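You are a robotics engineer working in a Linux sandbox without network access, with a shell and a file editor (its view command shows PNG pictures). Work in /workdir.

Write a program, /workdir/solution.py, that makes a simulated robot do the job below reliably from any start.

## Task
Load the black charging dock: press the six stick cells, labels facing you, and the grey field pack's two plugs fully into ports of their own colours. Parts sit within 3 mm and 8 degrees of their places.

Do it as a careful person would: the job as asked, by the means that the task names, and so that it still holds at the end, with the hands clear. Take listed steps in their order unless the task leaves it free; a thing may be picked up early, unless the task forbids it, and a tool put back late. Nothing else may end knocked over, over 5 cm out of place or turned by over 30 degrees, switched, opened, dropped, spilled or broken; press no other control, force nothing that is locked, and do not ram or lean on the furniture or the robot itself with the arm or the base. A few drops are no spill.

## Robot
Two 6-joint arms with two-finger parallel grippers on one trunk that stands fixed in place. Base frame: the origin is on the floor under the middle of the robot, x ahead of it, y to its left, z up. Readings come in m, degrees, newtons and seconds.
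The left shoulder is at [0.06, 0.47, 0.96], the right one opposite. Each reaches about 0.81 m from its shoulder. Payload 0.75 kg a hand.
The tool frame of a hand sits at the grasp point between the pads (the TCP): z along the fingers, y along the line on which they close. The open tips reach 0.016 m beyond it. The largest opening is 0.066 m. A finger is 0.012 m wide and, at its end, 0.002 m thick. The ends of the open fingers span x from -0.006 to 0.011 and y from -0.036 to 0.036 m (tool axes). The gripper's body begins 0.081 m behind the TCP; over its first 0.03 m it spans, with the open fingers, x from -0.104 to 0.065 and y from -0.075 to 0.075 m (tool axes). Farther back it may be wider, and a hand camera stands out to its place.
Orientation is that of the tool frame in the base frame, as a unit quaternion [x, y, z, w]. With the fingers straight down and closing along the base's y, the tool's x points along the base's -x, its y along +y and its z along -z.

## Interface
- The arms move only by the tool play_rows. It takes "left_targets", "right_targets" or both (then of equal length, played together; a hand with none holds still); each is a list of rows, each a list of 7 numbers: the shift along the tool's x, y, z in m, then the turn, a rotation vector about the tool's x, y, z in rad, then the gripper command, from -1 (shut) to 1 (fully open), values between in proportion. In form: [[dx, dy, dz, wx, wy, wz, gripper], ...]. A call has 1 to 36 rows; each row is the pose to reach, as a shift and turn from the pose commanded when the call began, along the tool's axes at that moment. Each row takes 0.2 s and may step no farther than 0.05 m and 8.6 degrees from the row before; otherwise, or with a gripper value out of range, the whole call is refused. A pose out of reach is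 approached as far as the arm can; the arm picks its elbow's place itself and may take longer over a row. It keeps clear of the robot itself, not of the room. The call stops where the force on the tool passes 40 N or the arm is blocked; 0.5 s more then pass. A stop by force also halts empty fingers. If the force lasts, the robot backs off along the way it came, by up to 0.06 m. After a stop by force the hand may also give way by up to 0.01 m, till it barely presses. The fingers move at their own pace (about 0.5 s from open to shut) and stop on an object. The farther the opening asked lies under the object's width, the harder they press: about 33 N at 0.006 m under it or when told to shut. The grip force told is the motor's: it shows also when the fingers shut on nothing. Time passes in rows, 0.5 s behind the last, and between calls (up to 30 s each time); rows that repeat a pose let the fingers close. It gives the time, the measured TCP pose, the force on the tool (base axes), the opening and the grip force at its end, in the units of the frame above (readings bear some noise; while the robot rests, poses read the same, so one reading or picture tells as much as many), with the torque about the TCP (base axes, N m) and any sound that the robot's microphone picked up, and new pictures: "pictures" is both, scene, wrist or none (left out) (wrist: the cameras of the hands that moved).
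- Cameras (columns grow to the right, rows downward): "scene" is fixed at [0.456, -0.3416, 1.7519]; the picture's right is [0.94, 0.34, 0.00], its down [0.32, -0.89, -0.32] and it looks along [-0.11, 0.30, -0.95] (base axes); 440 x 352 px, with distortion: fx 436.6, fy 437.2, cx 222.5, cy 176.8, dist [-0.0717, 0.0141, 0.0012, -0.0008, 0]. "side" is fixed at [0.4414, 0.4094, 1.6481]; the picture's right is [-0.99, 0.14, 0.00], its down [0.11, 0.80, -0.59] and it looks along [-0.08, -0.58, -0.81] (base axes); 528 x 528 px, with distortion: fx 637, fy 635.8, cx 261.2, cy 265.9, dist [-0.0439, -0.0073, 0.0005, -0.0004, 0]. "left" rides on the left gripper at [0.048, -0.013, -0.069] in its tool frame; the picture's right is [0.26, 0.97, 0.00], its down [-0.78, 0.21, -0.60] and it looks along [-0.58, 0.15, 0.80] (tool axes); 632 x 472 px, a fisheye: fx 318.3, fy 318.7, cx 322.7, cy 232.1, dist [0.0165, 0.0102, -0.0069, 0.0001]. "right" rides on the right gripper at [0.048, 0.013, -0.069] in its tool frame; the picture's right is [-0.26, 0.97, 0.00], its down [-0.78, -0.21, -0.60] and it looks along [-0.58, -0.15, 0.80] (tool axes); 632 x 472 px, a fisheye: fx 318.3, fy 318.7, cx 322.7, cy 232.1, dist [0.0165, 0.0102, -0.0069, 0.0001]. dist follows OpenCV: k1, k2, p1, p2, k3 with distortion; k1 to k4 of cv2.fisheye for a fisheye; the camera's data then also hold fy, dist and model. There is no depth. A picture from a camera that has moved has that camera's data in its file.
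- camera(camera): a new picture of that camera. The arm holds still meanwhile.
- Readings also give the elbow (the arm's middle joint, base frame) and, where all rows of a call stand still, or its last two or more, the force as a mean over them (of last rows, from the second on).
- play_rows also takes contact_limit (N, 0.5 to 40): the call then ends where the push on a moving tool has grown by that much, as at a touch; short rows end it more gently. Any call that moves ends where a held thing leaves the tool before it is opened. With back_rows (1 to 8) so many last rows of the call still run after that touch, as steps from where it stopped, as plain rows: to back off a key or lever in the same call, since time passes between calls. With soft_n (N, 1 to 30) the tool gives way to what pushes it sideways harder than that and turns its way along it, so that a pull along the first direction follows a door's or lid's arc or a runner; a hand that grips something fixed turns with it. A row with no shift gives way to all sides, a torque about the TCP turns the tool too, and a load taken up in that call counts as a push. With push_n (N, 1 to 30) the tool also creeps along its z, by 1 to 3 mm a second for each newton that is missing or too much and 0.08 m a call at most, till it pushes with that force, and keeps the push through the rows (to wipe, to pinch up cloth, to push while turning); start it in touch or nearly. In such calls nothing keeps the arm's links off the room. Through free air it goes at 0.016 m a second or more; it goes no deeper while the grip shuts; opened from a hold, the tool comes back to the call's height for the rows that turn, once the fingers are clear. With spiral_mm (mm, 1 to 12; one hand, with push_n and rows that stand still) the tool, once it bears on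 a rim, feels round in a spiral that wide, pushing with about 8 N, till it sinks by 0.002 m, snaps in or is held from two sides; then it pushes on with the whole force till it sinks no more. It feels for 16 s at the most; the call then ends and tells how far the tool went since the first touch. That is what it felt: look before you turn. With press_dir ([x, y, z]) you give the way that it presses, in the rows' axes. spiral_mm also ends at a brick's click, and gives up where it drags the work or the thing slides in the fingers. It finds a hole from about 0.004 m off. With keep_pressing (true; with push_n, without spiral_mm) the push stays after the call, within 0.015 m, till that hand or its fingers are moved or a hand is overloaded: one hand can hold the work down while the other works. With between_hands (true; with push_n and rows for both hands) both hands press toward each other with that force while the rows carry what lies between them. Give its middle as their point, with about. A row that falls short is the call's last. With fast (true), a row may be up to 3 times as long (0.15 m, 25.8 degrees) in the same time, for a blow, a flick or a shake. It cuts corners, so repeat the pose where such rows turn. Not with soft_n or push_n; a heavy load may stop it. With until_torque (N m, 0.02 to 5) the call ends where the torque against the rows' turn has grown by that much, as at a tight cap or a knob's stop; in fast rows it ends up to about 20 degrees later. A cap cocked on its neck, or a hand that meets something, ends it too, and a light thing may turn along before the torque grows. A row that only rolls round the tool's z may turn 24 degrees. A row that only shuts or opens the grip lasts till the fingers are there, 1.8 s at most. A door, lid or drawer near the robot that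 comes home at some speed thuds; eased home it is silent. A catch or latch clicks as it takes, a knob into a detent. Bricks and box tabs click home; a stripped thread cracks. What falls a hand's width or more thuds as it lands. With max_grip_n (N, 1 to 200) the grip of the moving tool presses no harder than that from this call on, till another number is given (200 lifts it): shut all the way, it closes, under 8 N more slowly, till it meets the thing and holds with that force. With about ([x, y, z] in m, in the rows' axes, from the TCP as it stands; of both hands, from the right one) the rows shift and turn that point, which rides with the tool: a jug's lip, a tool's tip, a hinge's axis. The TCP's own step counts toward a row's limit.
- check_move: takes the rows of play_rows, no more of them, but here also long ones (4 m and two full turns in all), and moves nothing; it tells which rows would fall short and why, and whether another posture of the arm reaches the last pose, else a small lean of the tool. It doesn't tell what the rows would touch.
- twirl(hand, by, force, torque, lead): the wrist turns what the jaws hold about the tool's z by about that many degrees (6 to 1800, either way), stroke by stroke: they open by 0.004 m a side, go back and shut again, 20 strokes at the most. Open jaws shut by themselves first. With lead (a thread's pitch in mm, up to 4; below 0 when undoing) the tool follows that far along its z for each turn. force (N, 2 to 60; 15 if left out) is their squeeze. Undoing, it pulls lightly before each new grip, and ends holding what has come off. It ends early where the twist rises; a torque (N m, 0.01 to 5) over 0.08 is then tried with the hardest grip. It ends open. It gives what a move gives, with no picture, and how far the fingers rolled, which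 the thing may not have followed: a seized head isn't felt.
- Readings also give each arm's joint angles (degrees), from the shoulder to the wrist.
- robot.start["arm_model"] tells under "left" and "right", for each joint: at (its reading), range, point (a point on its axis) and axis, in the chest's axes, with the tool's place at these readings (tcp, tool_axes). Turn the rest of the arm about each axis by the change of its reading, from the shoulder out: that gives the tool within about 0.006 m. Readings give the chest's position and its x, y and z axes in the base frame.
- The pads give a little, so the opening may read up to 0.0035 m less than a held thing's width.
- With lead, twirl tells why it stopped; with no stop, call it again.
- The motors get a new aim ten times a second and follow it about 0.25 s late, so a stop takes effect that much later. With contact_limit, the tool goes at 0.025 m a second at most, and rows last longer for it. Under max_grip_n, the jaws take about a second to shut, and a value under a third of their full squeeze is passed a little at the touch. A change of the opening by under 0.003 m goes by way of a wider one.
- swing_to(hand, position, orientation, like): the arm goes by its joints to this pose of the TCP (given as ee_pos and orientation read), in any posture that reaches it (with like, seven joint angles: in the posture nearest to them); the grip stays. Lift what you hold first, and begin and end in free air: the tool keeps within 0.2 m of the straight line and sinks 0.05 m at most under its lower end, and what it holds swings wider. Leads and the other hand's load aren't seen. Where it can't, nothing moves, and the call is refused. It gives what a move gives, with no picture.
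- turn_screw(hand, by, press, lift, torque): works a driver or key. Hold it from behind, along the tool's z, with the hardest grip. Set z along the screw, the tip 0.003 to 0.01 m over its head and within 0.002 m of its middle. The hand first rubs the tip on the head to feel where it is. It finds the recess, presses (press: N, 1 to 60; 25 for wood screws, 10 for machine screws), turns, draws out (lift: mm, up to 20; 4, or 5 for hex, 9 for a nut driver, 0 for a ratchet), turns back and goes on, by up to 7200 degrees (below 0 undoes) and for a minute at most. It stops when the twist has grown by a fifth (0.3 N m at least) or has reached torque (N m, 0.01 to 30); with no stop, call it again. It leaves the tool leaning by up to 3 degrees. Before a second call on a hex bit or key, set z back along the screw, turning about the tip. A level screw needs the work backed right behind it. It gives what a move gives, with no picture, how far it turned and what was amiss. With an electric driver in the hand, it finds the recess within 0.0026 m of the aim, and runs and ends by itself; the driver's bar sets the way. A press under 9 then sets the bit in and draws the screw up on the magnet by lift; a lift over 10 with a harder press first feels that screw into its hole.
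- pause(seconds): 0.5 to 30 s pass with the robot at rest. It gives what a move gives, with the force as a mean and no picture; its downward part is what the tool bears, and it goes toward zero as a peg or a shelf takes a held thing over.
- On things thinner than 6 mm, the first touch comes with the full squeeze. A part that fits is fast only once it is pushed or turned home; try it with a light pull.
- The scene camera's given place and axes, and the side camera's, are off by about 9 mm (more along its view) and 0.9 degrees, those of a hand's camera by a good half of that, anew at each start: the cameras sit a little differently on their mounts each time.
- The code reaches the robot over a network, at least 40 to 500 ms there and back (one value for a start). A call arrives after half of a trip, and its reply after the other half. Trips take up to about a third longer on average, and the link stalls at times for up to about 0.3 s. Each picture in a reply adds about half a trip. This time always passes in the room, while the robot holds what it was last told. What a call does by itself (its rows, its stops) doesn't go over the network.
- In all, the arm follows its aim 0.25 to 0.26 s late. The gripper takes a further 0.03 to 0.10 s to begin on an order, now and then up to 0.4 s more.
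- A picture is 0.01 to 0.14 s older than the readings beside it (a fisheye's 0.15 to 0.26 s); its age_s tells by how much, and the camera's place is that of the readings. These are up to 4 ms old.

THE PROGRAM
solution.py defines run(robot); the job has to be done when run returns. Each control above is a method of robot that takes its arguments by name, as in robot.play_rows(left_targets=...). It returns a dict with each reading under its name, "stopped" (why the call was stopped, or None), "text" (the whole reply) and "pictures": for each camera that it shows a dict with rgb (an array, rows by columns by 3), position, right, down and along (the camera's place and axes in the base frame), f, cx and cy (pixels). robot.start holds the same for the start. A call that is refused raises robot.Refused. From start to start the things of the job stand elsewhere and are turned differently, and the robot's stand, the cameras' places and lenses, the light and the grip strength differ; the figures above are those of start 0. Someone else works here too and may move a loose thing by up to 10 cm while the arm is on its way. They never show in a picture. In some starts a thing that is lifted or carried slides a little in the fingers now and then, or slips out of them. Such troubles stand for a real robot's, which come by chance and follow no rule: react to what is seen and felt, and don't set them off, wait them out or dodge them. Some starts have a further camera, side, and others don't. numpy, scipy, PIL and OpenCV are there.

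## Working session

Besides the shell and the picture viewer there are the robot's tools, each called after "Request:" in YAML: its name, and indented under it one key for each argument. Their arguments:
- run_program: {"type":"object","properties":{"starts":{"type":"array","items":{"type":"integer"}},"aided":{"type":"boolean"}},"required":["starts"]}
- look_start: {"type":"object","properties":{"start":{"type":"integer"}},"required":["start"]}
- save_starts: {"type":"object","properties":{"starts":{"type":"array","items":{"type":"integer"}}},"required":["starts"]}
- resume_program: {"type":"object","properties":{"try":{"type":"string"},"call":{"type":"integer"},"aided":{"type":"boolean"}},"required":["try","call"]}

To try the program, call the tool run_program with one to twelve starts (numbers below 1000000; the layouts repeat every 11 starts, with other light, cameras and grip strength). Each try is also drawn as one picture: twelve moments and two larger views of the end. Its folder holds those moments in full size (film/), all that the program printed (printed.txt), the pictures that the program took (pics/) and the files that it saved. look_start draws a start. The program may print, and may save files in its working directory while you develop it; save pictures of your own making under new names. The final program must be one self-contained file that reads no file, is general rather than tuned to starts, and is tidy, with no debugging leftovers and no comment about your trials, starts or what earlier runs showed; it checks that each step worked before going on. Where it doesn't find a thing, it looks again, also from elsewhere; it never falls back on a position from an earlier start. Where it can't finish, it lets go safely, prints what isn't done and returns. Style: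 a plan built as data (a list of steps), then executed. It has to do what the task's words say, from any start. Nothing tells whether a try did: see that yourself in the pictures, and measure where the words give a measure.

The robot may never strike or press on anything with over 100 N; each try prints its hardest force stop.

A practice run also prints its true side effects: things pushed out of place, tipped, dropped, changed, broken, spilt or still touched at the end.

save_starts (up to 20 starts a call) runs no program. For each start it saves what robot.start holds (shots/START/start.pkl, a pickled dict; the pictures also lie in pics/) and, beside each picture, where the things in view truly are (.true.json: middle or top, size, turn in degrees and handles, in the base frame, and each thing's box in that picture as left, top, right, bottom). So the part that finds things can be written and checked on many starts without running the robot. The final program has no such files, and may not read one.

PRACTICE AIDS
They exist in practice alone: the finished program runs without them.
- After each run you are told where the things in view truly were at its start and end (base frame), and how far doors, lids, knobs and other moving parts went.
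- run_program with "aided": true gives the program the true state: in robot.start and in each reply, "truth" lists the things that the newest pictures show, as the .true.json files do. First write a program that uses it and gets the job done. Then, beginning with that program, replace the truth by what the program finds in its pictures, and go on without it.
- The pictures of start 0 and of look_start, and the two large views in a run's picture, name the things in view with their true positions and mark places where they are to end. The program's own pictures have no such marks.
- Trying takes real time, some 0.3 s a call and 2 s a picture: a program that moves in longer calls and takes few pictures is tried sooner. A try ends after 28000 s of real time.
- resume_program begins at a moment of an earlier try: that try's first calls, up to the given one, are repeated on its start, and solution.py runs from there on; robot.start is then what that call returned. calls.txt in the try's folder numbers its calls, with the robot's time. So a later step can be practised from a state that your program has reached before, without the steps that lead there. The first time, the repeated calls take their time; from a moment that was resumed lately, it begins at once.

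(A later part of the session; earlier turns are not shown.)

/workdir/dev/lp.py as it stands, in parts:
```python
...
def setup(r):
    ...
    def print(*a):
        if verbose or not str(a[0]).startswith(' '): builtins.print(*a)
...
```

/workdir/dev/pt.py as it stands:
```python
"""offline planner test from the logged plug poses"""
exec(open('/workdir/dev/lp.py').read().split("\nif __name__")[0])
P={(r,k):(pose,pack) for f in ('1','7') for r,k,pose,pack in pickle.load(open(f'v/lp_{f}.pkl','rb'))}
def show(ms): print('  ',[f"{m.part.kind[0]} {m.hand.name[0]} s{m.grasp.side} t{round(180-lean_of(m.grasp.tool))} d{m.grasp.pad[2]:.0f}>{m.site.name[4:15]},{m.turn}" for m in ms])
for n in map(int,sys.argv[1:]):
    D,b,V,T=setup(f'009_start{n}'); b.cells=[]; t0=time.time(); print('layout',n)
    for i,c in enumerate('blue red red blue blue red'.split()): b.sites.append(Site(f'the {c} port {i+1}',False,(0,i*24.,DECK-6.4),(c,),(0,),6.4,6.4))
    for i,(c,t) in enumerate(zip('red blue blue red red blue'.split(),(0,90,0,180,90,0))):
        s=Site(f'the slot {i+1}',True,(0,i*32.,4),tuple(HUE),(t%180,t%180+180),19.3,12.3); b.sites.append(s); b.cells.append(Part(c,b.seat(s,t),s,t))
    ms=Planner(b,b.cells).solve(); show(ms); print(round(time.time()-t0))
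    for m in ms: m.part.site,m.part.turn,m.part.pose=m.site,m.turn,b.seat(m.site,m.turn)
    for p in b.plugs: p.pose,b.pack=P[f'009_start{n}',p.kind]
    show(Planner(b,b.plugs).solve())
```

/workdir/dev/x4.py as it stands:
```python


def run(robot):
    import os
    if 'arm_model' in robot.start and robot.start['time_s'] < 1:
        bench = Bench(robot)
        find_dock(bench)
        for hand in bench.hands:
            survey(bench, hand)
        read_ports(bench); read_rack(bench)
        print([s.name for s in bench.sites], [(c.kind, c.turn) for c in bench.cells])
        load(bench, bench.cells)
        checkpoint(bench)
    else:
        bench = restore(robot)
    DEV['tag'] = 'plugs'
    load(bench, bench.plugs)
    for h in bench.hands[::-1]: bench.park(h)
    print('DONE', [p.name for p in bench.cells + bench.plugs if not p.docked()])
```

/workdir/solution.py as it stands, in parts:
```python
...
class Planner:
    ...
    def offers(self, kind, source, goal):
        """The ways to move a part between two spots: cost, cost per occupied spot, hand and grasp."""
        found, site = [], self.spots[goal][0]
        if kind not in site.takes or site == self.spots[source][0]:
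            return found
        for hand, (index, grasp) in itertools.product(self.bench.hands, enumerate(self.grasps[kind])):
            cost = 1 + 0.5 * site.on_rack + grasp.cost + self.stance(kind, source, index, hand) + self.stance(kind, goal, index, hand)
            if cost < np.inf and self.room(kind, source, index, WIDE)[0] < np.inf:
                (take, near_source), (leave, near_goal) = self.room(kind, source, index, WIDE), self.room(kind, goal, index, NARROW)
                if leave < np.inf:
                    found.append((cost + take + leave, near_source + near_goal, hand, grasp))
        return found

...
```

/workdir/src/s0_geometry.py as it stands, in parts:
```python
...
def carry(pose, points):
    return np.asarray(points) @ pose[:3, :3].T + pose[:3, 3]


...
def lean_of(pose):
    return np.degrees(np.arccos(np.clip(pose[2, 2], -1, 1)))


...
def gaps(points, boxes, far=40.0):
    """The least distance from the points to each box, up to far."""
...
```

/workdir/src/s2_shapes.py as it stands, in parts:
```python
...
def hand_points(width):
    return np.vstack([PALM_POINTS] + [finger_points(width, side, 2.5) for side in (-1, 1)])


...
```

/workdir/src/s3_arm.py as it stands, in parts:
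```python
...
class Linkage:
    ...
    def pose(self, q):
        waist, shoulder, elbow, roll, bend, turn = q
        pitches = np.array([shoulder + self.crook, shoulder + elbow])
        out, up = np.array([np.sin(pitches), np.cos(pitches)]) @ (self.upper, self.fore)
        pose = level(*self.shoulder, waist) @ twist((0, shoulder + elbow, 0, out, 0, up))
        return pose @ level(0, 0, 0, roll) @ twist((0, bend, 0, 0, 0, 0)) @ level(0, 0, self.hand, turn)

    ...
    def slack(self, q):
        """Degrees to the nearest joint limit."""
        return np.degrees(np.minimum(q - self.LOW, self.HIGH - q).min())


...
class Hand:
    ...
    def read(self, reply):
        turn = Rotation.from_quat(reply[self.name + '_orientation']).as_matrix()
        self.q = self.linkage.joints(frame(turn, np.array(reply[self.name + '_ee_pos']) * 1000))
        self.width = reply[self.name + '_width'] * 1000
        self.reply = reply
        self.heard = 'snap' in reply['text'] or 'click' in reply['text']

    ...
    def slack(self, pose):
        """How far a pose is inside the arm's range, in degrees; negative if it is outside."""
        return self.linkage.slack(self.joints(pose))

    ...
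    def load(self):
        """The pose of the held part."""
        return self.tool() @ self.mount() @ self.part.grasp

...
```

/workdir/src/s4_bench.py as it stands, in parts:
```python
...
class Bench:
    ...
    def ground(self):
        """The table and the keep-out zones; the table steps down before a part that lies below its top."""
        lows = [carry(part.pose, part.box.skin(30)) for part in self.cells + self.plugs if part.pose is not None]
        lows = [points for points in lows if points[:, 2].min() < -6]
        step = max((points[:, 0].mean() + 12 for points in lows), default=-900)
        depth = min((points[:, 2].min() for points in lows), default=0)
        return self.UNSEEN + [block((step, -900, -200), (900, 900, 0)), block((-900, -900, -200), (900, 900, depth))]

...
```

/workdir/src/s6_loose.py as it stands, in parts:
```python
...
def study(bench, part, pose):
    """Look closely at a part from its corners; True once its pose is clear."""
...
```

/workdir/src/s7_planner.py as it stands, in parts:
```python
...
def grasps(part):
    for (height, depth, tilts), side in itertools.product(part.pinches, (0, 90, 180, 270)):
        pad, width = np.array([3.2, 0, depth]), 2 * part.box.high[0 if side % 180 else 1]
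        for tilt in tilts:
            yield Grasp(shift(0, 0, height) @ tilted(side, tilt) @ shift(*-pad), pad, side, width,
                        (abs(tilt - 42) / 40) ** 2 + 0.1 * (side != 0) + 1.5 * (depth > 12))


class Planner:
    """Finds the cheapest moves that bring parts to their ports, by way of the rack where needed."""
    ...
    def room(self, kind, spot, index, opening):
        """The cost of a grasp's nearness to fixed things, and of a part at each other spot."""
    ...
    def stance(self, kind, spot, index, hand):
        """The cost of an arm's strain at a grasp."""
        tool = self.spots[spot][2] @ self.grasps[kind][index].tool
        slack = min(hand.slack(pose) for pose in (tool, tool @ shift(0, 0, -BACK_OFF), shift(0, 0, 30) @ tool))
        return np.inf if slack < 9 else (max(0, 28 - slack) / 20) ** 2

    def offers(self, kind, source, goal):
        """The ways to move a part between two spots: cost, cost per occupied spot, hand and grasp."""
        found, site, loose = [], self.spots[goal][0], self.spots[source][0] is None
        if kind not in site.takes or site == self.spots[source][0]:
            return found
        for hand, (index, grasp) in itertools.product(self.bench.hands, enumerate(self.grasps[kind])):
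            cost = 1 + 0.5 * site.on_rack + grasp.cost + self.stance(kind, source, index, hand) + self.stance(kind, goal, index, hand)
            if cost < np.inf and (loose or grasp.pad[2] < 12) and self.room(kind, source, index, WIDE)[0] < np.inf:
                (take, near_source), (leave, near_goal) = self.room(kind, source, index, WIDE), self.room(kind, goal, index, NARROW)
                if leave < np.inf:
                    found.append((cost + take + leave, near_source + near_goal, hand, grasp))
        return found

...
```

```bash
cd /workdir
python3 - <<'EOF'
def sub(f,a,b):
    s=open(f).read(); assert s.count(a)==1,(f,a,s.count(a)); open(f,'w').write(s.replace(a,b))
sub('src/s7_planner.py',"""        found, site = [], self.spots[goal][0]
""","""        found, site, loose = [], self.spots[goal][0], self.spots[source][0] is None
""")
sub('src/s7_planner.py',"""            if cost < np.inf and self.room(""","""            if cost < np.inf and (loose or grasp.pad[2] < 12) and self.room(""")
EOF
cat > /tmp/d.py <<'EOF'
exec(open('/workdir/dev/lp.py').read().split("\nif __name__")[0])
P={(r,k):(pose,pack) for f in ('1','7') for r,k,pose,pack in pickle.load(open(f'v/lp_{f}.pkl','rb'))}
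D,b,V,T=setup('009_start2'); b.cells=[]
for p in b.plugs: p.pose,b.pack=P['009_start2',p.kind]
p=b.plugs[0]; print(p.pose); print([(x.low,x.high) for x in b.ground()[2:]])
pl=Planner(b,[p]); src=pl.start[0]
for i,g in enumerate(pl.grasps['yellow']):
    t=round(180-lean_of(g.tool))
    if t%15 and g.pad[2]<12: continue
    tool=p.pose@g.tool; pts=carry(tool,hand_points(round(g.width+10)))
    print(g.side,t,g.pad[2],'z',tool[:3,2],'gaps',gaps(pts,pl.fixed,10)[-2:].round(1),'slack',[round(h.slack(tool)) for h in b.hands],'goals',[[round(float(pl.stance('yellow',k,i,h)+pl.room('yellow',k,i,4)[0]),1) for h in b.hands] for k in pl.goals]) if tool[2,2]<0.1 else 0
EOF
python3 /tmp/d.py | cut -c1-200
```

```text
[[  -0.67   -0.15    0.73 -264.45]
 [   0.55   -0.75    0.36  171.56]
 [   0.5     0.64    0.58  -15.26]
 [   0.      0.      0.      1.  ]]
[(array([-242.4, -900. , -200. ]), array([900., 900.,   0.])), (array([-900., -900., -200.]), array([900.  , 900.  , -22.26]))]
0 0 10.0 z [-0.73 -0.36 -0.58] gaps [-30.7  -8.5] slack [-10, 0] goals [[inf, inf], [inf, 0.2], [inf, 0.2]]
0 15 10.0 z [-0.88 -0.2  -0.43] gaps [-52.6 -30.3] slack [-12, -2] goals [[inf, 0.2], [inf, 0.2], [inf, 0.2]]
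0 30 10.0 z [-0.97 -0.03 -0.26] gaps [-74.4 -52.1] slack [-16, -4] goals [[inf, 0.2], [inf, 0.3], [inf, 0.5]]
0 45 10.0 z [-0.99  0.14 -0.06] gaps [-94.4 -72.5] slack [-19, -12] goals [[inf, 0.2], [inf, 0.3], [inf, inf]]
90 0 10.0 z [-0.73 -0.36 -0.58] gaps [-28.8  -6.6] slack [-10, 36] goals [[inf, 0.7], [inf, 0.2], [inf, 0.2]]
90 15 10.0 z [-0.74 -0.54 -0.4 ] gaps [-53.7 -31.5] slack [-20, 34] goals [[inf, inf], [inf, 0.3], [inf, 0.2]]
90 30 10.0 z [-0.71 -0.68 -0.18] gaps [-77.8 -55.6] slack [-31, 30] goals [[inf, inf], [0.4, 1.0], [inf, 0.3]]
90 45 10.0 z [-0.62 -0.78  0.04] gaps [-93.2 -78.5] slack [-40, 24] goals [[0.8, inf], [0.3, inf], [inf, 0.3]]
180 0 10.0 z [-0.73 -0.36 -0.58] gaps [-53.4 -31.1] slack [-10, 35] goals [[inf, 0.7], [inf, 0.2], [inf, 0.2]]
180 15 10.0 z [-0.53 -0.49 -0.69] gaps [-25.5  -3.2] slack [-12, 45] goals [[inf, inf], [inf, 0.2], [inf, 0.2]]
180 30 10.0 z [-0.3  -0.58 -0.75] gaps [-10.2   2.1] slack [-13, 35] goals [[inf, inf], [inf, 0.5], [inf, 0.3]]
180 45 10.0 z [-0.05 -0.64 -0.76] gaps [-7.5  2.3] slack [-12, 15] goals [[inf, inf], [inf, inf], [inf, 0.3]]
270 0 10.0 z [-0.73 -0.36 -0.58] gaps [-58.  -35.7] slack [-10, 36] goals [[inf, inf], [inf, 0.2], [inf, 0.2]]
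270 15 10.0 z [-0.67 -0.15 -0.73] gaps [-26.2  -3.9] slack [-8, 36] goals [[inf, 0.2], [inf, 0.2], [inf, 0.3]]
270 30 10.0 z [-0.56  0.07 -0.83] gaps [-10.3   5.4] slack [-6, 35] goals [[inf, 0.2], [inf, 0.3], [0.4, 1.0]]
270 45 10.0 z [-0.41  0.28 -0.87] gaps [-8.3  6.1] slack [13, 30] goals [[inf, 0.2], [inf, 0.3], [0.3, inf]]
0 35 15.0 z [-0.98  0.03 -0.19] gaps [-80.5 -58.2] slack [-17, -6] goals [[inf, 0.0], [inf, 0.1], [inf, 0.7]]
0 45 15.0 z [-0.99  0.14 -0.06] gaps [-94.1 -72.2] slack [-19, -12] goals [[inf, 0.1], [inf, 0.1], [inf, inf]]
0 55 15.0 z [-0.97  0.25  0.07] gaps [-99.5 -87.2] slack [-22, -15] goals [[inf, 0.1], [inf, 0.1], [inf, inf]]
90 35 15.0 z [-0.68 -0.72 -0.11] gaps [-84.9 -62.6] slack [-34, 28] goals [[inf, inf], [0.1, inf], [inf, 0.1]]
90 45 15.0 z [-0.62 -0.78  0.04] gaps [-95.3 -78.7] slack [-40, 24] goals [[0.5, inf], [0.1, inf], [inf, 0.1]]
180 35 15.0 z [-0.22 -0.61 -0.76] gaps [-7.8  6.1] slack [-13, 29] goals [[inf, inf], [inf, 0.7], [inf, 0.1]]
180 45 15.0 z [-0.05 -0.64 -0.76] gaps [-5.5  6.2] slack [-12, 16] goals [[inf, inf], [inf, inf], [inf, 0.1]]
180 55 15.0 z [ 0.13 -0.66 -0.74] gaps [-3.3  5.5] slack [-11, 3] goals [[inf, inf], [inf, inf], [inf, 0.1]]
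180 65 15.0 z [ 0.3  -0.65 -0.7 ] gaps [-0.1  4.9] slack [-9, -3] goals [[inf, inf], [inf, inf], [inf, 0.1]]
270 35 15.0 z [-0.52  0.14 -0.85] gaps [-8.1  9.8] slack [-6, 34] goals [[inf, 0.0], [inf, 0.1], [0.1, inf]]
270 45 15.0 z [-0.41  0.28 -0.87] gaps [-7. 10.] slack [13, 29] goals [[inf, 0.1], [inf, 0.1], [0.1, inf]]
270 55 15.0 z [-0.3   0.41 -0.86] gaps [-6.2 10. ] slack [23, 24] goals [[inf, 0.1], [inf, 0.1], [inf, inf]]
270 65 15.0 z [-0.18  0.53 -0.83] gaps [-5.7  9.4] slack [30, 19] goals [[inf, inf], [inf, 0.2], [inf, inf]]
```

```bash
cd /workdir && ls -la src dev && wc -l src/*
```

```text
dev:
total 160
drwxr-xr-x 2 agent agent 4096 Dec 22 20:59 .
drwxr-xr-x 9 agent agent 4096 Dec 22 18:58 ..
-rw-r--r-- 1 agent agent 7543 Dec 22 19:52 ba.py
-rw-r--r-- 1 agent agent 2187 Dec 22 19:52 ba2.py
-rw-r--r-- 1 agent agent 1807 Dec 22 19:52 base0.py
-rw-r--r-- 1 agent agent 1462 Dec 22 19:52 e1.py
-rw-r--r-- 1 agent agent 2018 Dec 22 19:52 e2.py
-rw-r--r-- 1 agent agent 2033 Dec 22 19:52 e3.py
-rw-r--r-- 1 agent agent  682 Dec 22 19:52 f1.py
-rw-r--r-- 1 agent agent  381 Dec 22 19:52 fv.py
-rw-r--r-- 1 agent agent 1222 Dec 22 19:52 geo.py
-rw-r--r-- 1 agent agent 4583 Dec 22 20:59 hooks.py
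-rw-r--r-- 1 agent agent 1159 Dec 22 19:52 kin0.py
-rw-r--r-- 1 agent agent 1154 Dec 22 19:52 lib.py
-rw-r--r-- 1 agent agent 1986 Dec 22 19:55 lp.py
-rw-r--r-- 1 agent agent 2088 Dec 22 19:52 m1.py
-rw-r--r-- 1 agent agent 1438 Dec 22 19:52 m2.py
-rw-r--r-- 1 agent agent 3317 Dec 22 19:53 m3.py
-rw-r--r-- 1 agent agent 1170 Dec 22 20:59 pt.py
-rw-r--r-- 1 agent agent  729 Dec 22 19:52 pv.py
-rw-r--r-- 1 agent agent 1610 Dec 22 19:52 r1.py
-rw-r--r-- 1 agent agent  715 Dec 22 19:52 r2.py
-rw-r--r-- 1 agent agent 1452 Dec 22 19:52 rs.py
-rw-r--r-- 1 agent agent  624 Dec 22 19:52 show.py
-rw-r--r-- 1 agent agent 1183 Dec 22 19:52 sv.py
-rw-r--r-- 1 agent agent  963 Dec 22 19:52 t1.py
-rw-r--r-- 1 agent agent  970 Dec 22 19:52 t2.py
-rw-r--r-- 1 agent agent  709 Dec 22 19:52 t3.py
-rw-r--r-- 1 agent agent  481 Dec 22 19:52 t4.py
-rw-r--r-- 1 agent agent 1119 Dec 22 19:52 t5.py
-rw-r--r-- 1 agent agent 1650 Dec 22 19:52 t6.py
-rw-r--r-- 1 agent agent 1058 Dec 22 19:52 t7.py
-rw-r--r-- 1 agent agent 2656 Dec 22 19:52 t8.py
-rw-r--r-- 1 agent agent  843 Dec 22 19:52 t9.py
-rw-r--r-- 1 agent agent 2589 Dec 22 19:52 x1.py
-rw-r--r-- 1 agent agent 1746 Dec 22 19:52 x2.py
-rw-r--r-- 1 agent agent 1682 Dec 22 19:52 x3.py
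-rw-r--r-- 1 agent agent  627 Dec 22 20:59 x4.py

src:
total 100
drwxr-xr-x 2 agent agent  4096 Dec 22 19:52 .
drwxr-xr-x 9 agent agent  4096 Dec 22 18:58 ..
-rw-r--r-- 1 agent agent  4074 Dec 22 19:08 s0_geometry.py
-rw-r--r-- 1 agent agent 16046 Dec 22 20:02 s1_vision.py
-rw-r--r-- 1 agent agent  8735 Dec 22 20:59 s2_shapes.py
-rw-r--r-- 1 agent agent 10426 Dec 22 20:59 s3_arm.py
-rw-r--r-- 1 agent agent 11688 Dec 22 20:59 s4_bench.py
-rw-r--r-- 1 agent agent  6766 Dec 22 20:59 s5_survey.py
-rw-r--r-- 1 agent agent  8017 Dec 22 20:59 s6_loose.py
-rw-r--r-- 1 agent agent  6663 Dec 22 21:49 s7_planner.py
-rw-r--r-- 1 agent agent  8682 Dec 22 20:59 s8_steps.py
  132 src/s0_geometry.py
  309 src/s1_vision.py
  157 src/s2_shapes.py
  214 src/s3_arm.py
  214 src/s4_bench.py
  138 src/s5_survey.py
  145 src/s6_loose.py
  105 src/s7_planner.py
  194 src/s8_steps.py
 1608 total
```

```bash
cd /workdir && cat src/s0*.py src/s1*.py
```

```text
"""Load the charging dock: six stick cells, then the field pack's two plugs.

Lengths are in millimetres.  The bench frame lies on the table under the dock's first port,
with y along the row of ports and z up.  A part's frame lies at the end of its nose, with z
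along the part, y across its width and x through its thickness; a cell's label faces -x.
"""
import copy
import functools
import heapq
import itertools
from collections import namedtuple

import cv2
import numpy as np
from scipy.spatial import cKDTree
from scipy.spatial.transform import Rotation


class Setback(Exception):
    """A step did not work out."""


# ---------------------------------------------------------------- geometry

X, Y, Z = np.eye(3)


def frame(rotation=np.eye(3), place=(0, 0, 0)):
    pose = np.eye(4)
    pose[:3, :3], pose[:3, 3] = rotation, place
    return pose


def shift(x, y, z):
    return frame(place=(x, y, z))


def twist(vector):
    """The pose made of a rotation vector and a shift."""
    return frame(cv2.Rodrigues(np.array(vector[:3], float))[0], vector[3:])


def untwist(pose):
    return np.r_[Rotation.from_matrix(pose[:3, :3]).as_rotvec(), pose[:3, 3]]


def spin(axis, degrees):
    return twist(np.r_[np.multiply(axis, np.radians(degrees)), 0, 0, 0])


def level(x, y, z, yaw):
    return twist((0, 0, yaw, x, y, z))


def tilted(heading, tilt):
    """A tool that points down, raised by tilt toward heading, with its camera on the low side."""
    return spin(Z, heading) @ spin(Y, 180 - tilt)


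def inverse(pose):
    return frame(pose[:3, :3].T, -pose[:3, 3] @ pose[:3, :3])


def carry(pose, points):
    return np.asarray(points) @ pose[:3, :3].T + pose[:3, 3]


def unit(vectors):
    return vectors / (np.linalg.norm(vectors, axis=-1, keepdims=True) + 1e-12)


def nearest_rotation(matrix):
    u, _, vt = np.linalg.svd(matrix)
    return u @ vt


def lean_of(pose):
    return np.degrees(np.arccos(np.clip(pose[2, 2], -1, 1)))


def heading_of(pose):
    return np.degrees(np.arctan2(pose[1, 0] - pose[0, 1], pose[0, 0] + pose[1, 1]))


def grid(*axes):
    return np.stack(np.meshgrid(*axes, indexing='ij'), -1).reshape(-1, len(axes))


def span(low, high, step):
    return np.linspace(low, high, max(2, int(np.ceil((high - low) / step)) + 1))


class Box(namedtuple('Box', 'pose low high')):
    def moved(self, pose):
        return Box(pose @ self.pose, self.low, self.high)

    def grown(self, margin):
        return Box(self.pose, np.subtract(self.low, margin), np.add(self.high, margin))

    def distance(self, points):
        local = carry(inverse(self.pose), points)
        out = np.maximum(self.low - local, local - self.high)
        return np.linalg.norm(np.maximum(out, 0), axis=1) + np.minimum(out.max(1), 0)

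    def entry(self, eye, points):
        """What share of the way from the eye to each point lies before the box; inf for a miss."""
        start, ends = carry(inverse(self.pose), eye), carry(inverse(self.pose), points)
        rays = ends - start + 1e-9
        a, b = (self.low - start) / rays, (self.high - start) / rays
        enter, leave = np.minimum(a, b).max(1), np.maximum(a, b).min(1)
        return np.where((enter < leave) & (leave > 0), enter, np.inf)

    def skin(self, step):
        points = grid(*[span(a, b, step) for a, b in zip(self.low, self.high)])
        outer = (np.isclose(points, self.low) | np.isclose(points, self.high)).any(1)
        return carry(self.pose, points[outer])


def block(low, high):
    return Box(np.eye(4), np.array(low, float), np.array(high, float))


def gaps(points, boxes, far=40.0):
    """The least distance from the points to each box, up to far."""
    found = []
    for box in boxes:
        middle = carry(box.pose, np.add(box.low, box.high) / 2)
        reach = np.abs(box.pose[:3, :3]) @ np.subtract(box.high, box.low) / 2 + far
        near = points[np.abs(points[:, 2] - middle[2]) < reach[2]]
        near = near[(np.abs(near[:, :2] - middle[:2]) < reach[:2]).all(1)]
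        found.append(box.distance(near).min(initial=far))
    return np.array(found)


# ---------------------------------------------------------------- pictures and edge fitting

# An edge sample holds its point, tangent, outward direction, tone (the weights of red, green,
# blue and their maximum that are higher inside; all zero for any change of colour), two
# normals that must both face the camera, and the least cosine for the first of them.
POINT, TANGENT, OUTWARD, TONE = slice(0, 3), slice(3, 6), slice(6, 9), slice(9, 13)
FIRST, SECOND, SLANT = slice(13, 16), slice(16, 19), 19

ANY = np.zeros(4)
LIGHT = np.array([0.33, 0.34, 0.33, 0])
VIVID = np.array([0, 0, 0, 1.0])
WOOD = np.array([1.5, 0.8, -2.6, 0])
YELLOW = np.array([0.6, 0.6, -1.2, 0])
HUE = {'red': np.array([1.2, -1.2, 0, 0]), 'blue': np.array([-1.2, 0, 1.2, 0])}


def edge(a, b, outward, tone, step, trim, first, second, slant):
    a, b = np.array(a, float), np.array(b, float)
    length = np.linalg.norm(b - a)
    if length < 2 * trim:
        return np.zeros((0, 20))
    along = span(trim, length - trim, step)
    rest = np.r_[unit(b - a), outward, tone, first, second, slant]
    return np.c_[a + np.outer(along, unit(b - a)), np.tile(rest, (len(along), 1))]


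def marking(corners, normal, tone, step, trim):
    """The edges of a flat patch, its corners counter-clockwise about its normal."""
    corners = np.array(corners, float)
    return np.vstack([edge(a, b, unit(np.cross(b - a, normal)), tone, step, trim, normal, normal, 0.15)
                      for a, b in zip(corners, np.roll(corners, -1, 0))])


def ridge(a, b, one, other, tone, step, trim, crease):
    """The edge between two faces, wherever it shows as an outline or, if wanted, as a crease."""
    sights = [(one, -other), (other, -one)] + [(one, other)] * crease
    return np.vstack([edge(a, b, unit(one + other) if k < 2 else other - one, tone if k < 2 else ANY, step, trim, *normals, 0.0)
                      for k, normals in enumerate(sights)])


def seam(corners, tone, step):
    """The line round a prism below which it has a tone."""
    return np.vstack([edge(a, b, Z, tone, step, 1.2, *[unit(np.cross(b - a, Z))] * 2, 0.2)
                      for a, b in zip(corners, np.roll(corners, -1, 0))])


def outline(thickness, width, z=0.0, bevel=0.0, key=None):
    """A level rectangle with bevelled corners; key is the bevel at its -y end."""
    x, y, key = thickness / 2, width / 2, bevel if key is None else key
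    corners = [(x, y - bevel), (x - bevel, y), (bevel - x, y), (-x, y - bevel),
               (-x, key - y), (key - x, -y), (x - key, -y), (x, key - y)]
    return np.array([(*c, z) for c, d in zip(corners, corners[1:] + corners[:1]) if c != d])


def prism(base, height, tone, step, trim, parts=('sides', 'top', 'bottom'), creases=False):
    """The edges of an upright prism."""
    ends = np.roll(base, -1, 0)
    normals = unit(np.cross(ends - base, Z))
    found = []
    for a, b, normal, before in zip(base, ends, normals, np.roll(normals, 1, 0)):
        if 'sides' in parts:
            found.append(ridge(a, a + height * Z, normal, before, tone, step, trim, creases))
        if 'top' in parts:
            found.append(ridge(a + height * Z, b + height * Z, normal, Z, tone, step, trim, creases))
        if 'bottom' in parts:
            found.append(ridge(a, b, normal, -Z, tone, step, trim, False))
    return np.vstack(found)


def moved_edges(pose, edges):
    edges = edges.copy()
    edges[:, POINT] = carry(pose, edges[:, POINT])
    for part in (TANGENT, OUTWARD, FIRST, SECOND):
        edges[:, part] = edges[:, part] @ pose[:3, :3].T
    return edges


def sample(image, pixels):
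    flat = np.asarray(pixels, np.float32).reshape(-1, 2)
    padded = np.zeros((-(-max(len(flat), 1) // 1024) * 1024, 2), np.float32)
    padded[:len(flat)] = flat
    values = cv2.remap(image, padded.reshape(-1, 1024, 2), None, cv2.INTER_LINEAR,
                       borderMode=cv2.BORDER_REPLICATE)
    return values.reshape(len(padded), -1)[:len(flat)].reshape(*np.shape(pixels)[:-1], *image.shape[2:])


def contrast(inside, outside, tones):
    """How strongly pairs of colours differ in the way that the tones expect."""
    step = inside - outside
    signed = (step * tones).sum(-1)
    return np.where(tones.any(-1), signed, np.linalg.norm(step[..., :3], axis=-1) * 0.6)


class View:
    """A picture with its lens, the camera's pose and a mask of what the hand hides."""

    def __init__(self, picture):
        rgb = picture['rgb'].astype(np.float32)
        self.image = np.dstack([rgb, rgb.max(2)])
        self.lens = {key: value for key, value in picture.items() if key != 'rgb'}
        axes = np.array([picture['right'], picture['down'], picture['along']], float).T
        self.pose = frame(nearest_rotation(axes), np.array(picture['position']) * 1000)
        self.rim = np.ones(rgb.shape[:2], np.uint8)
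        self.rim[4:-4, 4:-4] = 0
        if picture.get('model') == 'fisheye':
            rows, columns = np.indices(self.rim.shape)
            self.rim[np.hypot(columns - picture['cx'], rows - picture['cy']) > 1.09 * picture['f']] = 1
        self.mask = self.rim.copy()

    def pixels(self, points):
        """Where points given in the camera's frame show."""
        lens = self.lens
        k = lens.get('dist', np.zeros(5))
        x, y, z = np.moveaxis(points, -1, 0)
        if lens.get('model') == 'fisheye':
            radius = np.hypot(x, y) + 1e-9
            angle = np.minimum(np.arctan2(radius, z), 1.5)
            s = angle ** 2
            gain = angle * (1 + s * (k[0] + s * (k[1] + s * (k[2] + s * k[3])))) / radius
            u, v = x * gain, y * gain
        else:
            x, y = np.clip(np.array([x, y]) / np.maximum(z, 1), -1.2, 1.2)
            s = x * x + y * y
            gain = 1 + s * (k[0] + s * (k[1] + s * k[4]))
            u = x * gain + 2 * k[2] * x * y + k[3] * (s + 2 * x * x)
            v = y * gain + k[2] * (s + 2 * y * y) + 2 * k[3] * x * y
        return np.stack([lens['f'] * u + lens['cx'], lens.get('fy', lens['f']) * v + lens['cy']], -1)

    def project(self, points):
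        return self.pixels(carry(inverse(self.pose), points))

    def shows(self, pixels):
        return sample(self.mask, pixels) == 0

    def cover(self, points):
        """Mask the hull of points given in the camera's frame."""
        hull = cv2.convexHull(np.round(self.pixels(points)).astype(np.int32))
        cv2.fillConvexPoly(self.mask, hull, 1)
        cv2.polylines(self.mask, [hull], True, 1, 5)

    def without(self, boxes):
        """A copy with these boxes masked."""
        view = copy.copy(self)
        view.mask = self.mask.copy()
        for box in boxes:
            view.cover(carry(inverse(self.pose), box.skin(15)))
        return view

    def visible(self, edges, pose):
        """The edges that show with their frame at pose in the camera's, their pixels and normals."""
        seen = moved_edges(pose, edges)
        points = seen[:, POINT]
        pixels, back = self.pixels(points), unit(-points)
        tangents = self.pixels(points + 0.1 * seen[:, TANGENT]) - pixels
        normals = unit(tangents[:, ::-1] * (1, -1))
        outward = self.pixels(points + 0.1 * seen[:, OUTWARD]) - pixels
        normals *= np.sign((normals * outward).sum(1))[:, None]
        keep = (((back * seen[:, FIRST]).sum(1) > seen[:, SLANT]) & ((back * seen[:, SECOND]).sum(1) > 0)
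                & self.shows(pixels))
        return edges[keep], pixels[keep], normals[keep]

    def match(self, edges, pose, radius):
        """Seek each visible edge across itself: points, pixels found, normals, and the number sought."""
        edges, pixels, normals = self.visible(edges, pose)
        offsets = np.arange(-radius - 1, radius + 1.01, 0.5)
        lines = pixels[:, None] + offsets[:, None] * normals[:, None]
        sideways = (normals[:, ::-1] * (1, -1))[:, None]
        profiles = sum(sample(self.image, lines + k * sideways) for k in (-1, 0, 1)) / 3
        slopes = contrast(profiles[:, :-2], profiles[:, 2:], edges[:, None, TONE])
        slopes /= profiles[..., 3].max(1, keepdims=True) + 15
        peaks = (slopes[:, 1:-1] >= slopes[:, :-2]) & (slopes[:, 1:-1] >= slopes[:, 2:])
        worth = np.minimum(slopes[:, 1:-1], 0.25) * peaks * np.exp(-0.5 * (offsets[2:-2] / (radius + 0.5)) ** 2)
        rows, best = np.arange(len(edges)), worth.argmax(1) + 1
        a, b, c = (slopes[rows, best + k] for k in (-1, 0, 1))
        good = peaks[rows, best - 1] & (b > 0.045)
        found = offsets[best + 1] + 0.25 * (a - c) / np.minimum(a - 2 * b + c, -1e-6)
        return edges[good, POINT], (pixels + found[:, None] * normals)[good], normals[good], len(edges)


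# A target ties edges to a view; place(x) is the pose of their frame in the camera's for the state x.
Target = namedtuple('Target', 'view edges place')
Fit = namedtuple('Fit', 'state spread hits sought')


def agreement(result):
    """The share of the edges sought that a fit found, marked down where they are few."""
    return result.hits.sum() / (result.sought.sum() + 8)


def slopes_of(function, x, spread):
    """The derivative of a function along the columns of spread."""
    here = function(x)
    return here, np.stack([(function(x + 0.01 * column) - here) * 100 for column in spread.T], -1)


def best_apart(scores, places, gap, count):
    """The indices of the best scores whose places lie a gap apart."""
    order, kept = np.argsort(-scores), []
    while len(order) and len(kept) < count:
        kept.append(order[0])
        order = order[np.linalg.norm(places[order] - places[order[0]], axis=1) > gap]
    return kept


def search(targets, x, spread, count):
    """The states near x, within about three spreads, at which the edges agree best with the views."""
    seen = []
    for view, edges, place in targets:
        edges, _, normals = view.visible(edges, place(x))
        thin = slice(None, None, 1 + len(edges) // 150)
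        seen += [(view, edges[thin], normals[thin], place)] * bool(len(edges))
    if not seen:
        return []
    pixels, slopes = slopes_of(lambda y: np.vstack([view.pixels(carry(place(y), edges[:, POINT]))
                                                    for view, edges, _, place in seen]), x, spread)
    _, sizes, ways = np.linalg.svd(slopes.reshape(-1, spread.shape[1]) / np.sqrt(len(pixels)), full_matrices=False)
    step, chance = 2.0, np.random.default_rng(0)
    while np.prod(2 * (3 * sizes // step) + 1) > 4000:
        step *= 1.1
    trials = grid(*[np.arange(-n, n + 1) * step / (size + 1e-9)
                    for size, n in zip(sizes[:6], 3 * sizes // step)]) @ ways[:6]
    while True:
        scores, first, scale = -0.1 * (trials ** 2).sum(1), 0, max(step, 1.8)
        for view, edges, normals, _ in seen:
            image, rows = cv2.GaussianBlur(view.image, (0, 0), 0.45 * scale), slice(first, first + len(edges))
            spots = pixels[rows] + np.moveaxis(slopes[rows] @ trials.T, -1, 0)
            inside, outside = (sample(image, spots + k * scale * normals) for k in (-0.7, 0.7))
            brightness = np.maximum(inside[..., 3], outside[..., 3]) + 15
            scores += np.clip(contrast(inside, outside, edges[:, TONE]) / brightness, -0.3, 0.14 * scale ** 0.7).sum(1)
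            first += len(edges)
        trials = trials[best_apart(scores, trials @ ways.T * sizes, 1.5 * scale, 12 if step > 1.5 else count)]
        if step <= 1.5:
            return [x + spread @ trial for trial in trials]
        step *= 0.6
        scatter = chance.normal(size=(80, len(sizes))) * np.minimum(0.7 * step / (sizes + 1e-9), 0.7) @ ways
        trials = (trials[:, None] + np.vstack([0 * ways[0], scatter])).reshape(-1, len(sizes))


def fit(targets, mean, spread, start, radii=(5, 3, 2, 2)):
    """Fit a state to the edges, given its prior mean and the root of its covariance."""
    own = np.linalg.lstsq(spread, start - mean, rcond=None)[0]
    identity = np.eye(len(own))
    for radius in radii:
        matches = [view.match(edges, place(mean + spread @ own), radius) for view, edges, place in targets]

        def misses(x):
            return np.concatenate([((view.pixels(carry(place(x), points)) - found) * normals).sum(1)
                                   for (view, _, place), (points, found, normals, _) in zip(targets, matches)])

        miss, slopes = slopes_of(misses, mean + spread @ own, spread)
        for _ in range(5):
            weights = 0.3 / ((0.22 * radius) ** 2 + miss ** 2)
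            normal = slopes.T @ (slopes * weights[:, None]) + identity
            change = -np.linalg.solve(normal, slopes.T @ (weights * miss) + own)
            own, miss = own + change, miss + slopes @ change
    close = np.split(np.abs(misses(mean + spread @ own)) < 0.9, np.cumsum([len(m[0]) for m in matches])[:-1])
    return Fit(mean + spread @ own, spread @ np.linalg.cholesky(np.linalg.inv(normal)),
               np.array([c.sum() for c in close]), np.array([m[3] for m in matches]))


def track(targets, mean, spread, start=None, count=3, roam=None):
    """Search, then fit from the best few places and keep the fit that most edges agree with."""
    start = mean if start is None else start
    starts = [start] + search(targets, start, spread if roam is None else roam, count)
    return max((fit(targets, mean, spread, x) for x in starts), key=agreement)


def tints(image):
    """How much of each tint every pixel has, from 0 to 1; white is a little cooler than the table."""
    red, green, blue, top = np.moveaxis(image, -1, 0)
    total, light = top + 12, top / np.percentile(top, 80)
    redness, warmth = (red - np.maximum(green, blue)) / total, cv2.GaussianBlur((red - blue) / total, (0, 0), 0.8)
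    table = np.nonzero(light[:240] > 0.6)
    coolness = np.median(warmth[table]) - warmth
    return {'white': np.clip(np.minimum(coolness - 0.01, 0.2 - coolness) / 0.05, 0, 1) * np.clip(light * 8 - 2, 0, 1),
            'rosy': np.clip((redness - np.median(redness[table]) - 0.08) / 0.12, 0, 1),
            'red': np.clip((redness - 0.2) / 0.2, 0, 1),
            'blue': np.clip(((blue - 0.7 * red - 0.3 * green) / total - 0.22) / 0.2, 0, 1),
            'yellow': np.clip(((np.minimum(red, 1.2 * green) - blue) / total - 0.42) / 0.15, 0, 1),
            'wood': np.clip(((np.minimum(red, 1.25 * green) - blue) / total - 0.15) / 0.12, 0, 1),
            'bright': np.clip(light * 2.5 - 0.9, 0, 1),
            'dark': np.clip(3 - light * 7, 0, 1) * np.clip(2 - (top - image[..., :3].min(-1)) / total * 6, 0, 1)}


def find(view, probes, centre, reach, lifts, step=2.5, yaws=range(-30, 31, 2)):
    """Where a level pattern of (point, tint, weight) probes fits a view best: score, x, y, z, yaw."""
    maps = tints(view.image)
    maps['coloured'] = np.maximum(maps['red'], maps['blue'])
    border = int(max(np.hypot(*point[:2]) for point, _, _ in probes) / step) + 2
    xs, ys = (c + step * np.arange(-int(r / step) - border, int(r / step) + border + 1)
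              for c, r in zip(centre, reach))
    size = len(xs) - 2 * border, len(ys) - 2 * border
    best = (-np.inf,)
    for lift in lifts:
        layers = {}
        for z, tint in {(point[2], tint) for point, tint, _ in probes}:
            pixels = view.project(grid(xs, ys, [centre[2] + lift + z])).reshape(len(xs), len(ys), 2)
            layers[z, tint] = np.where(view.shows(pixels), sample(maps[tint], pixels), np.float32(0.3))
        for yaw in np.radians(yaws):
            score = np.zeros(size, np.float32)
            spots = carry(level(0, 0, 0, yaw), [point for point, _, _ in probes])
            for (i, j, _), (point, tint, weight) in zip(border + np.round(spots / step).astype(int), probes):
                score += weight * layers[point[2], tint][i:i + size[0], j:j + size[1]]
            score = cv2.GaussianBlur(score, (0, 0), 0.8)
            i, j = np.unravel_index(score.argmax(), size)
            best = max(best, (score[i, j], xs[i + border], ys[j + border], centre[2] + lift, yaw))
    return best[0] / sum(weight for _, _, weight in probes if weight > 0), np.array(best[1:])
```

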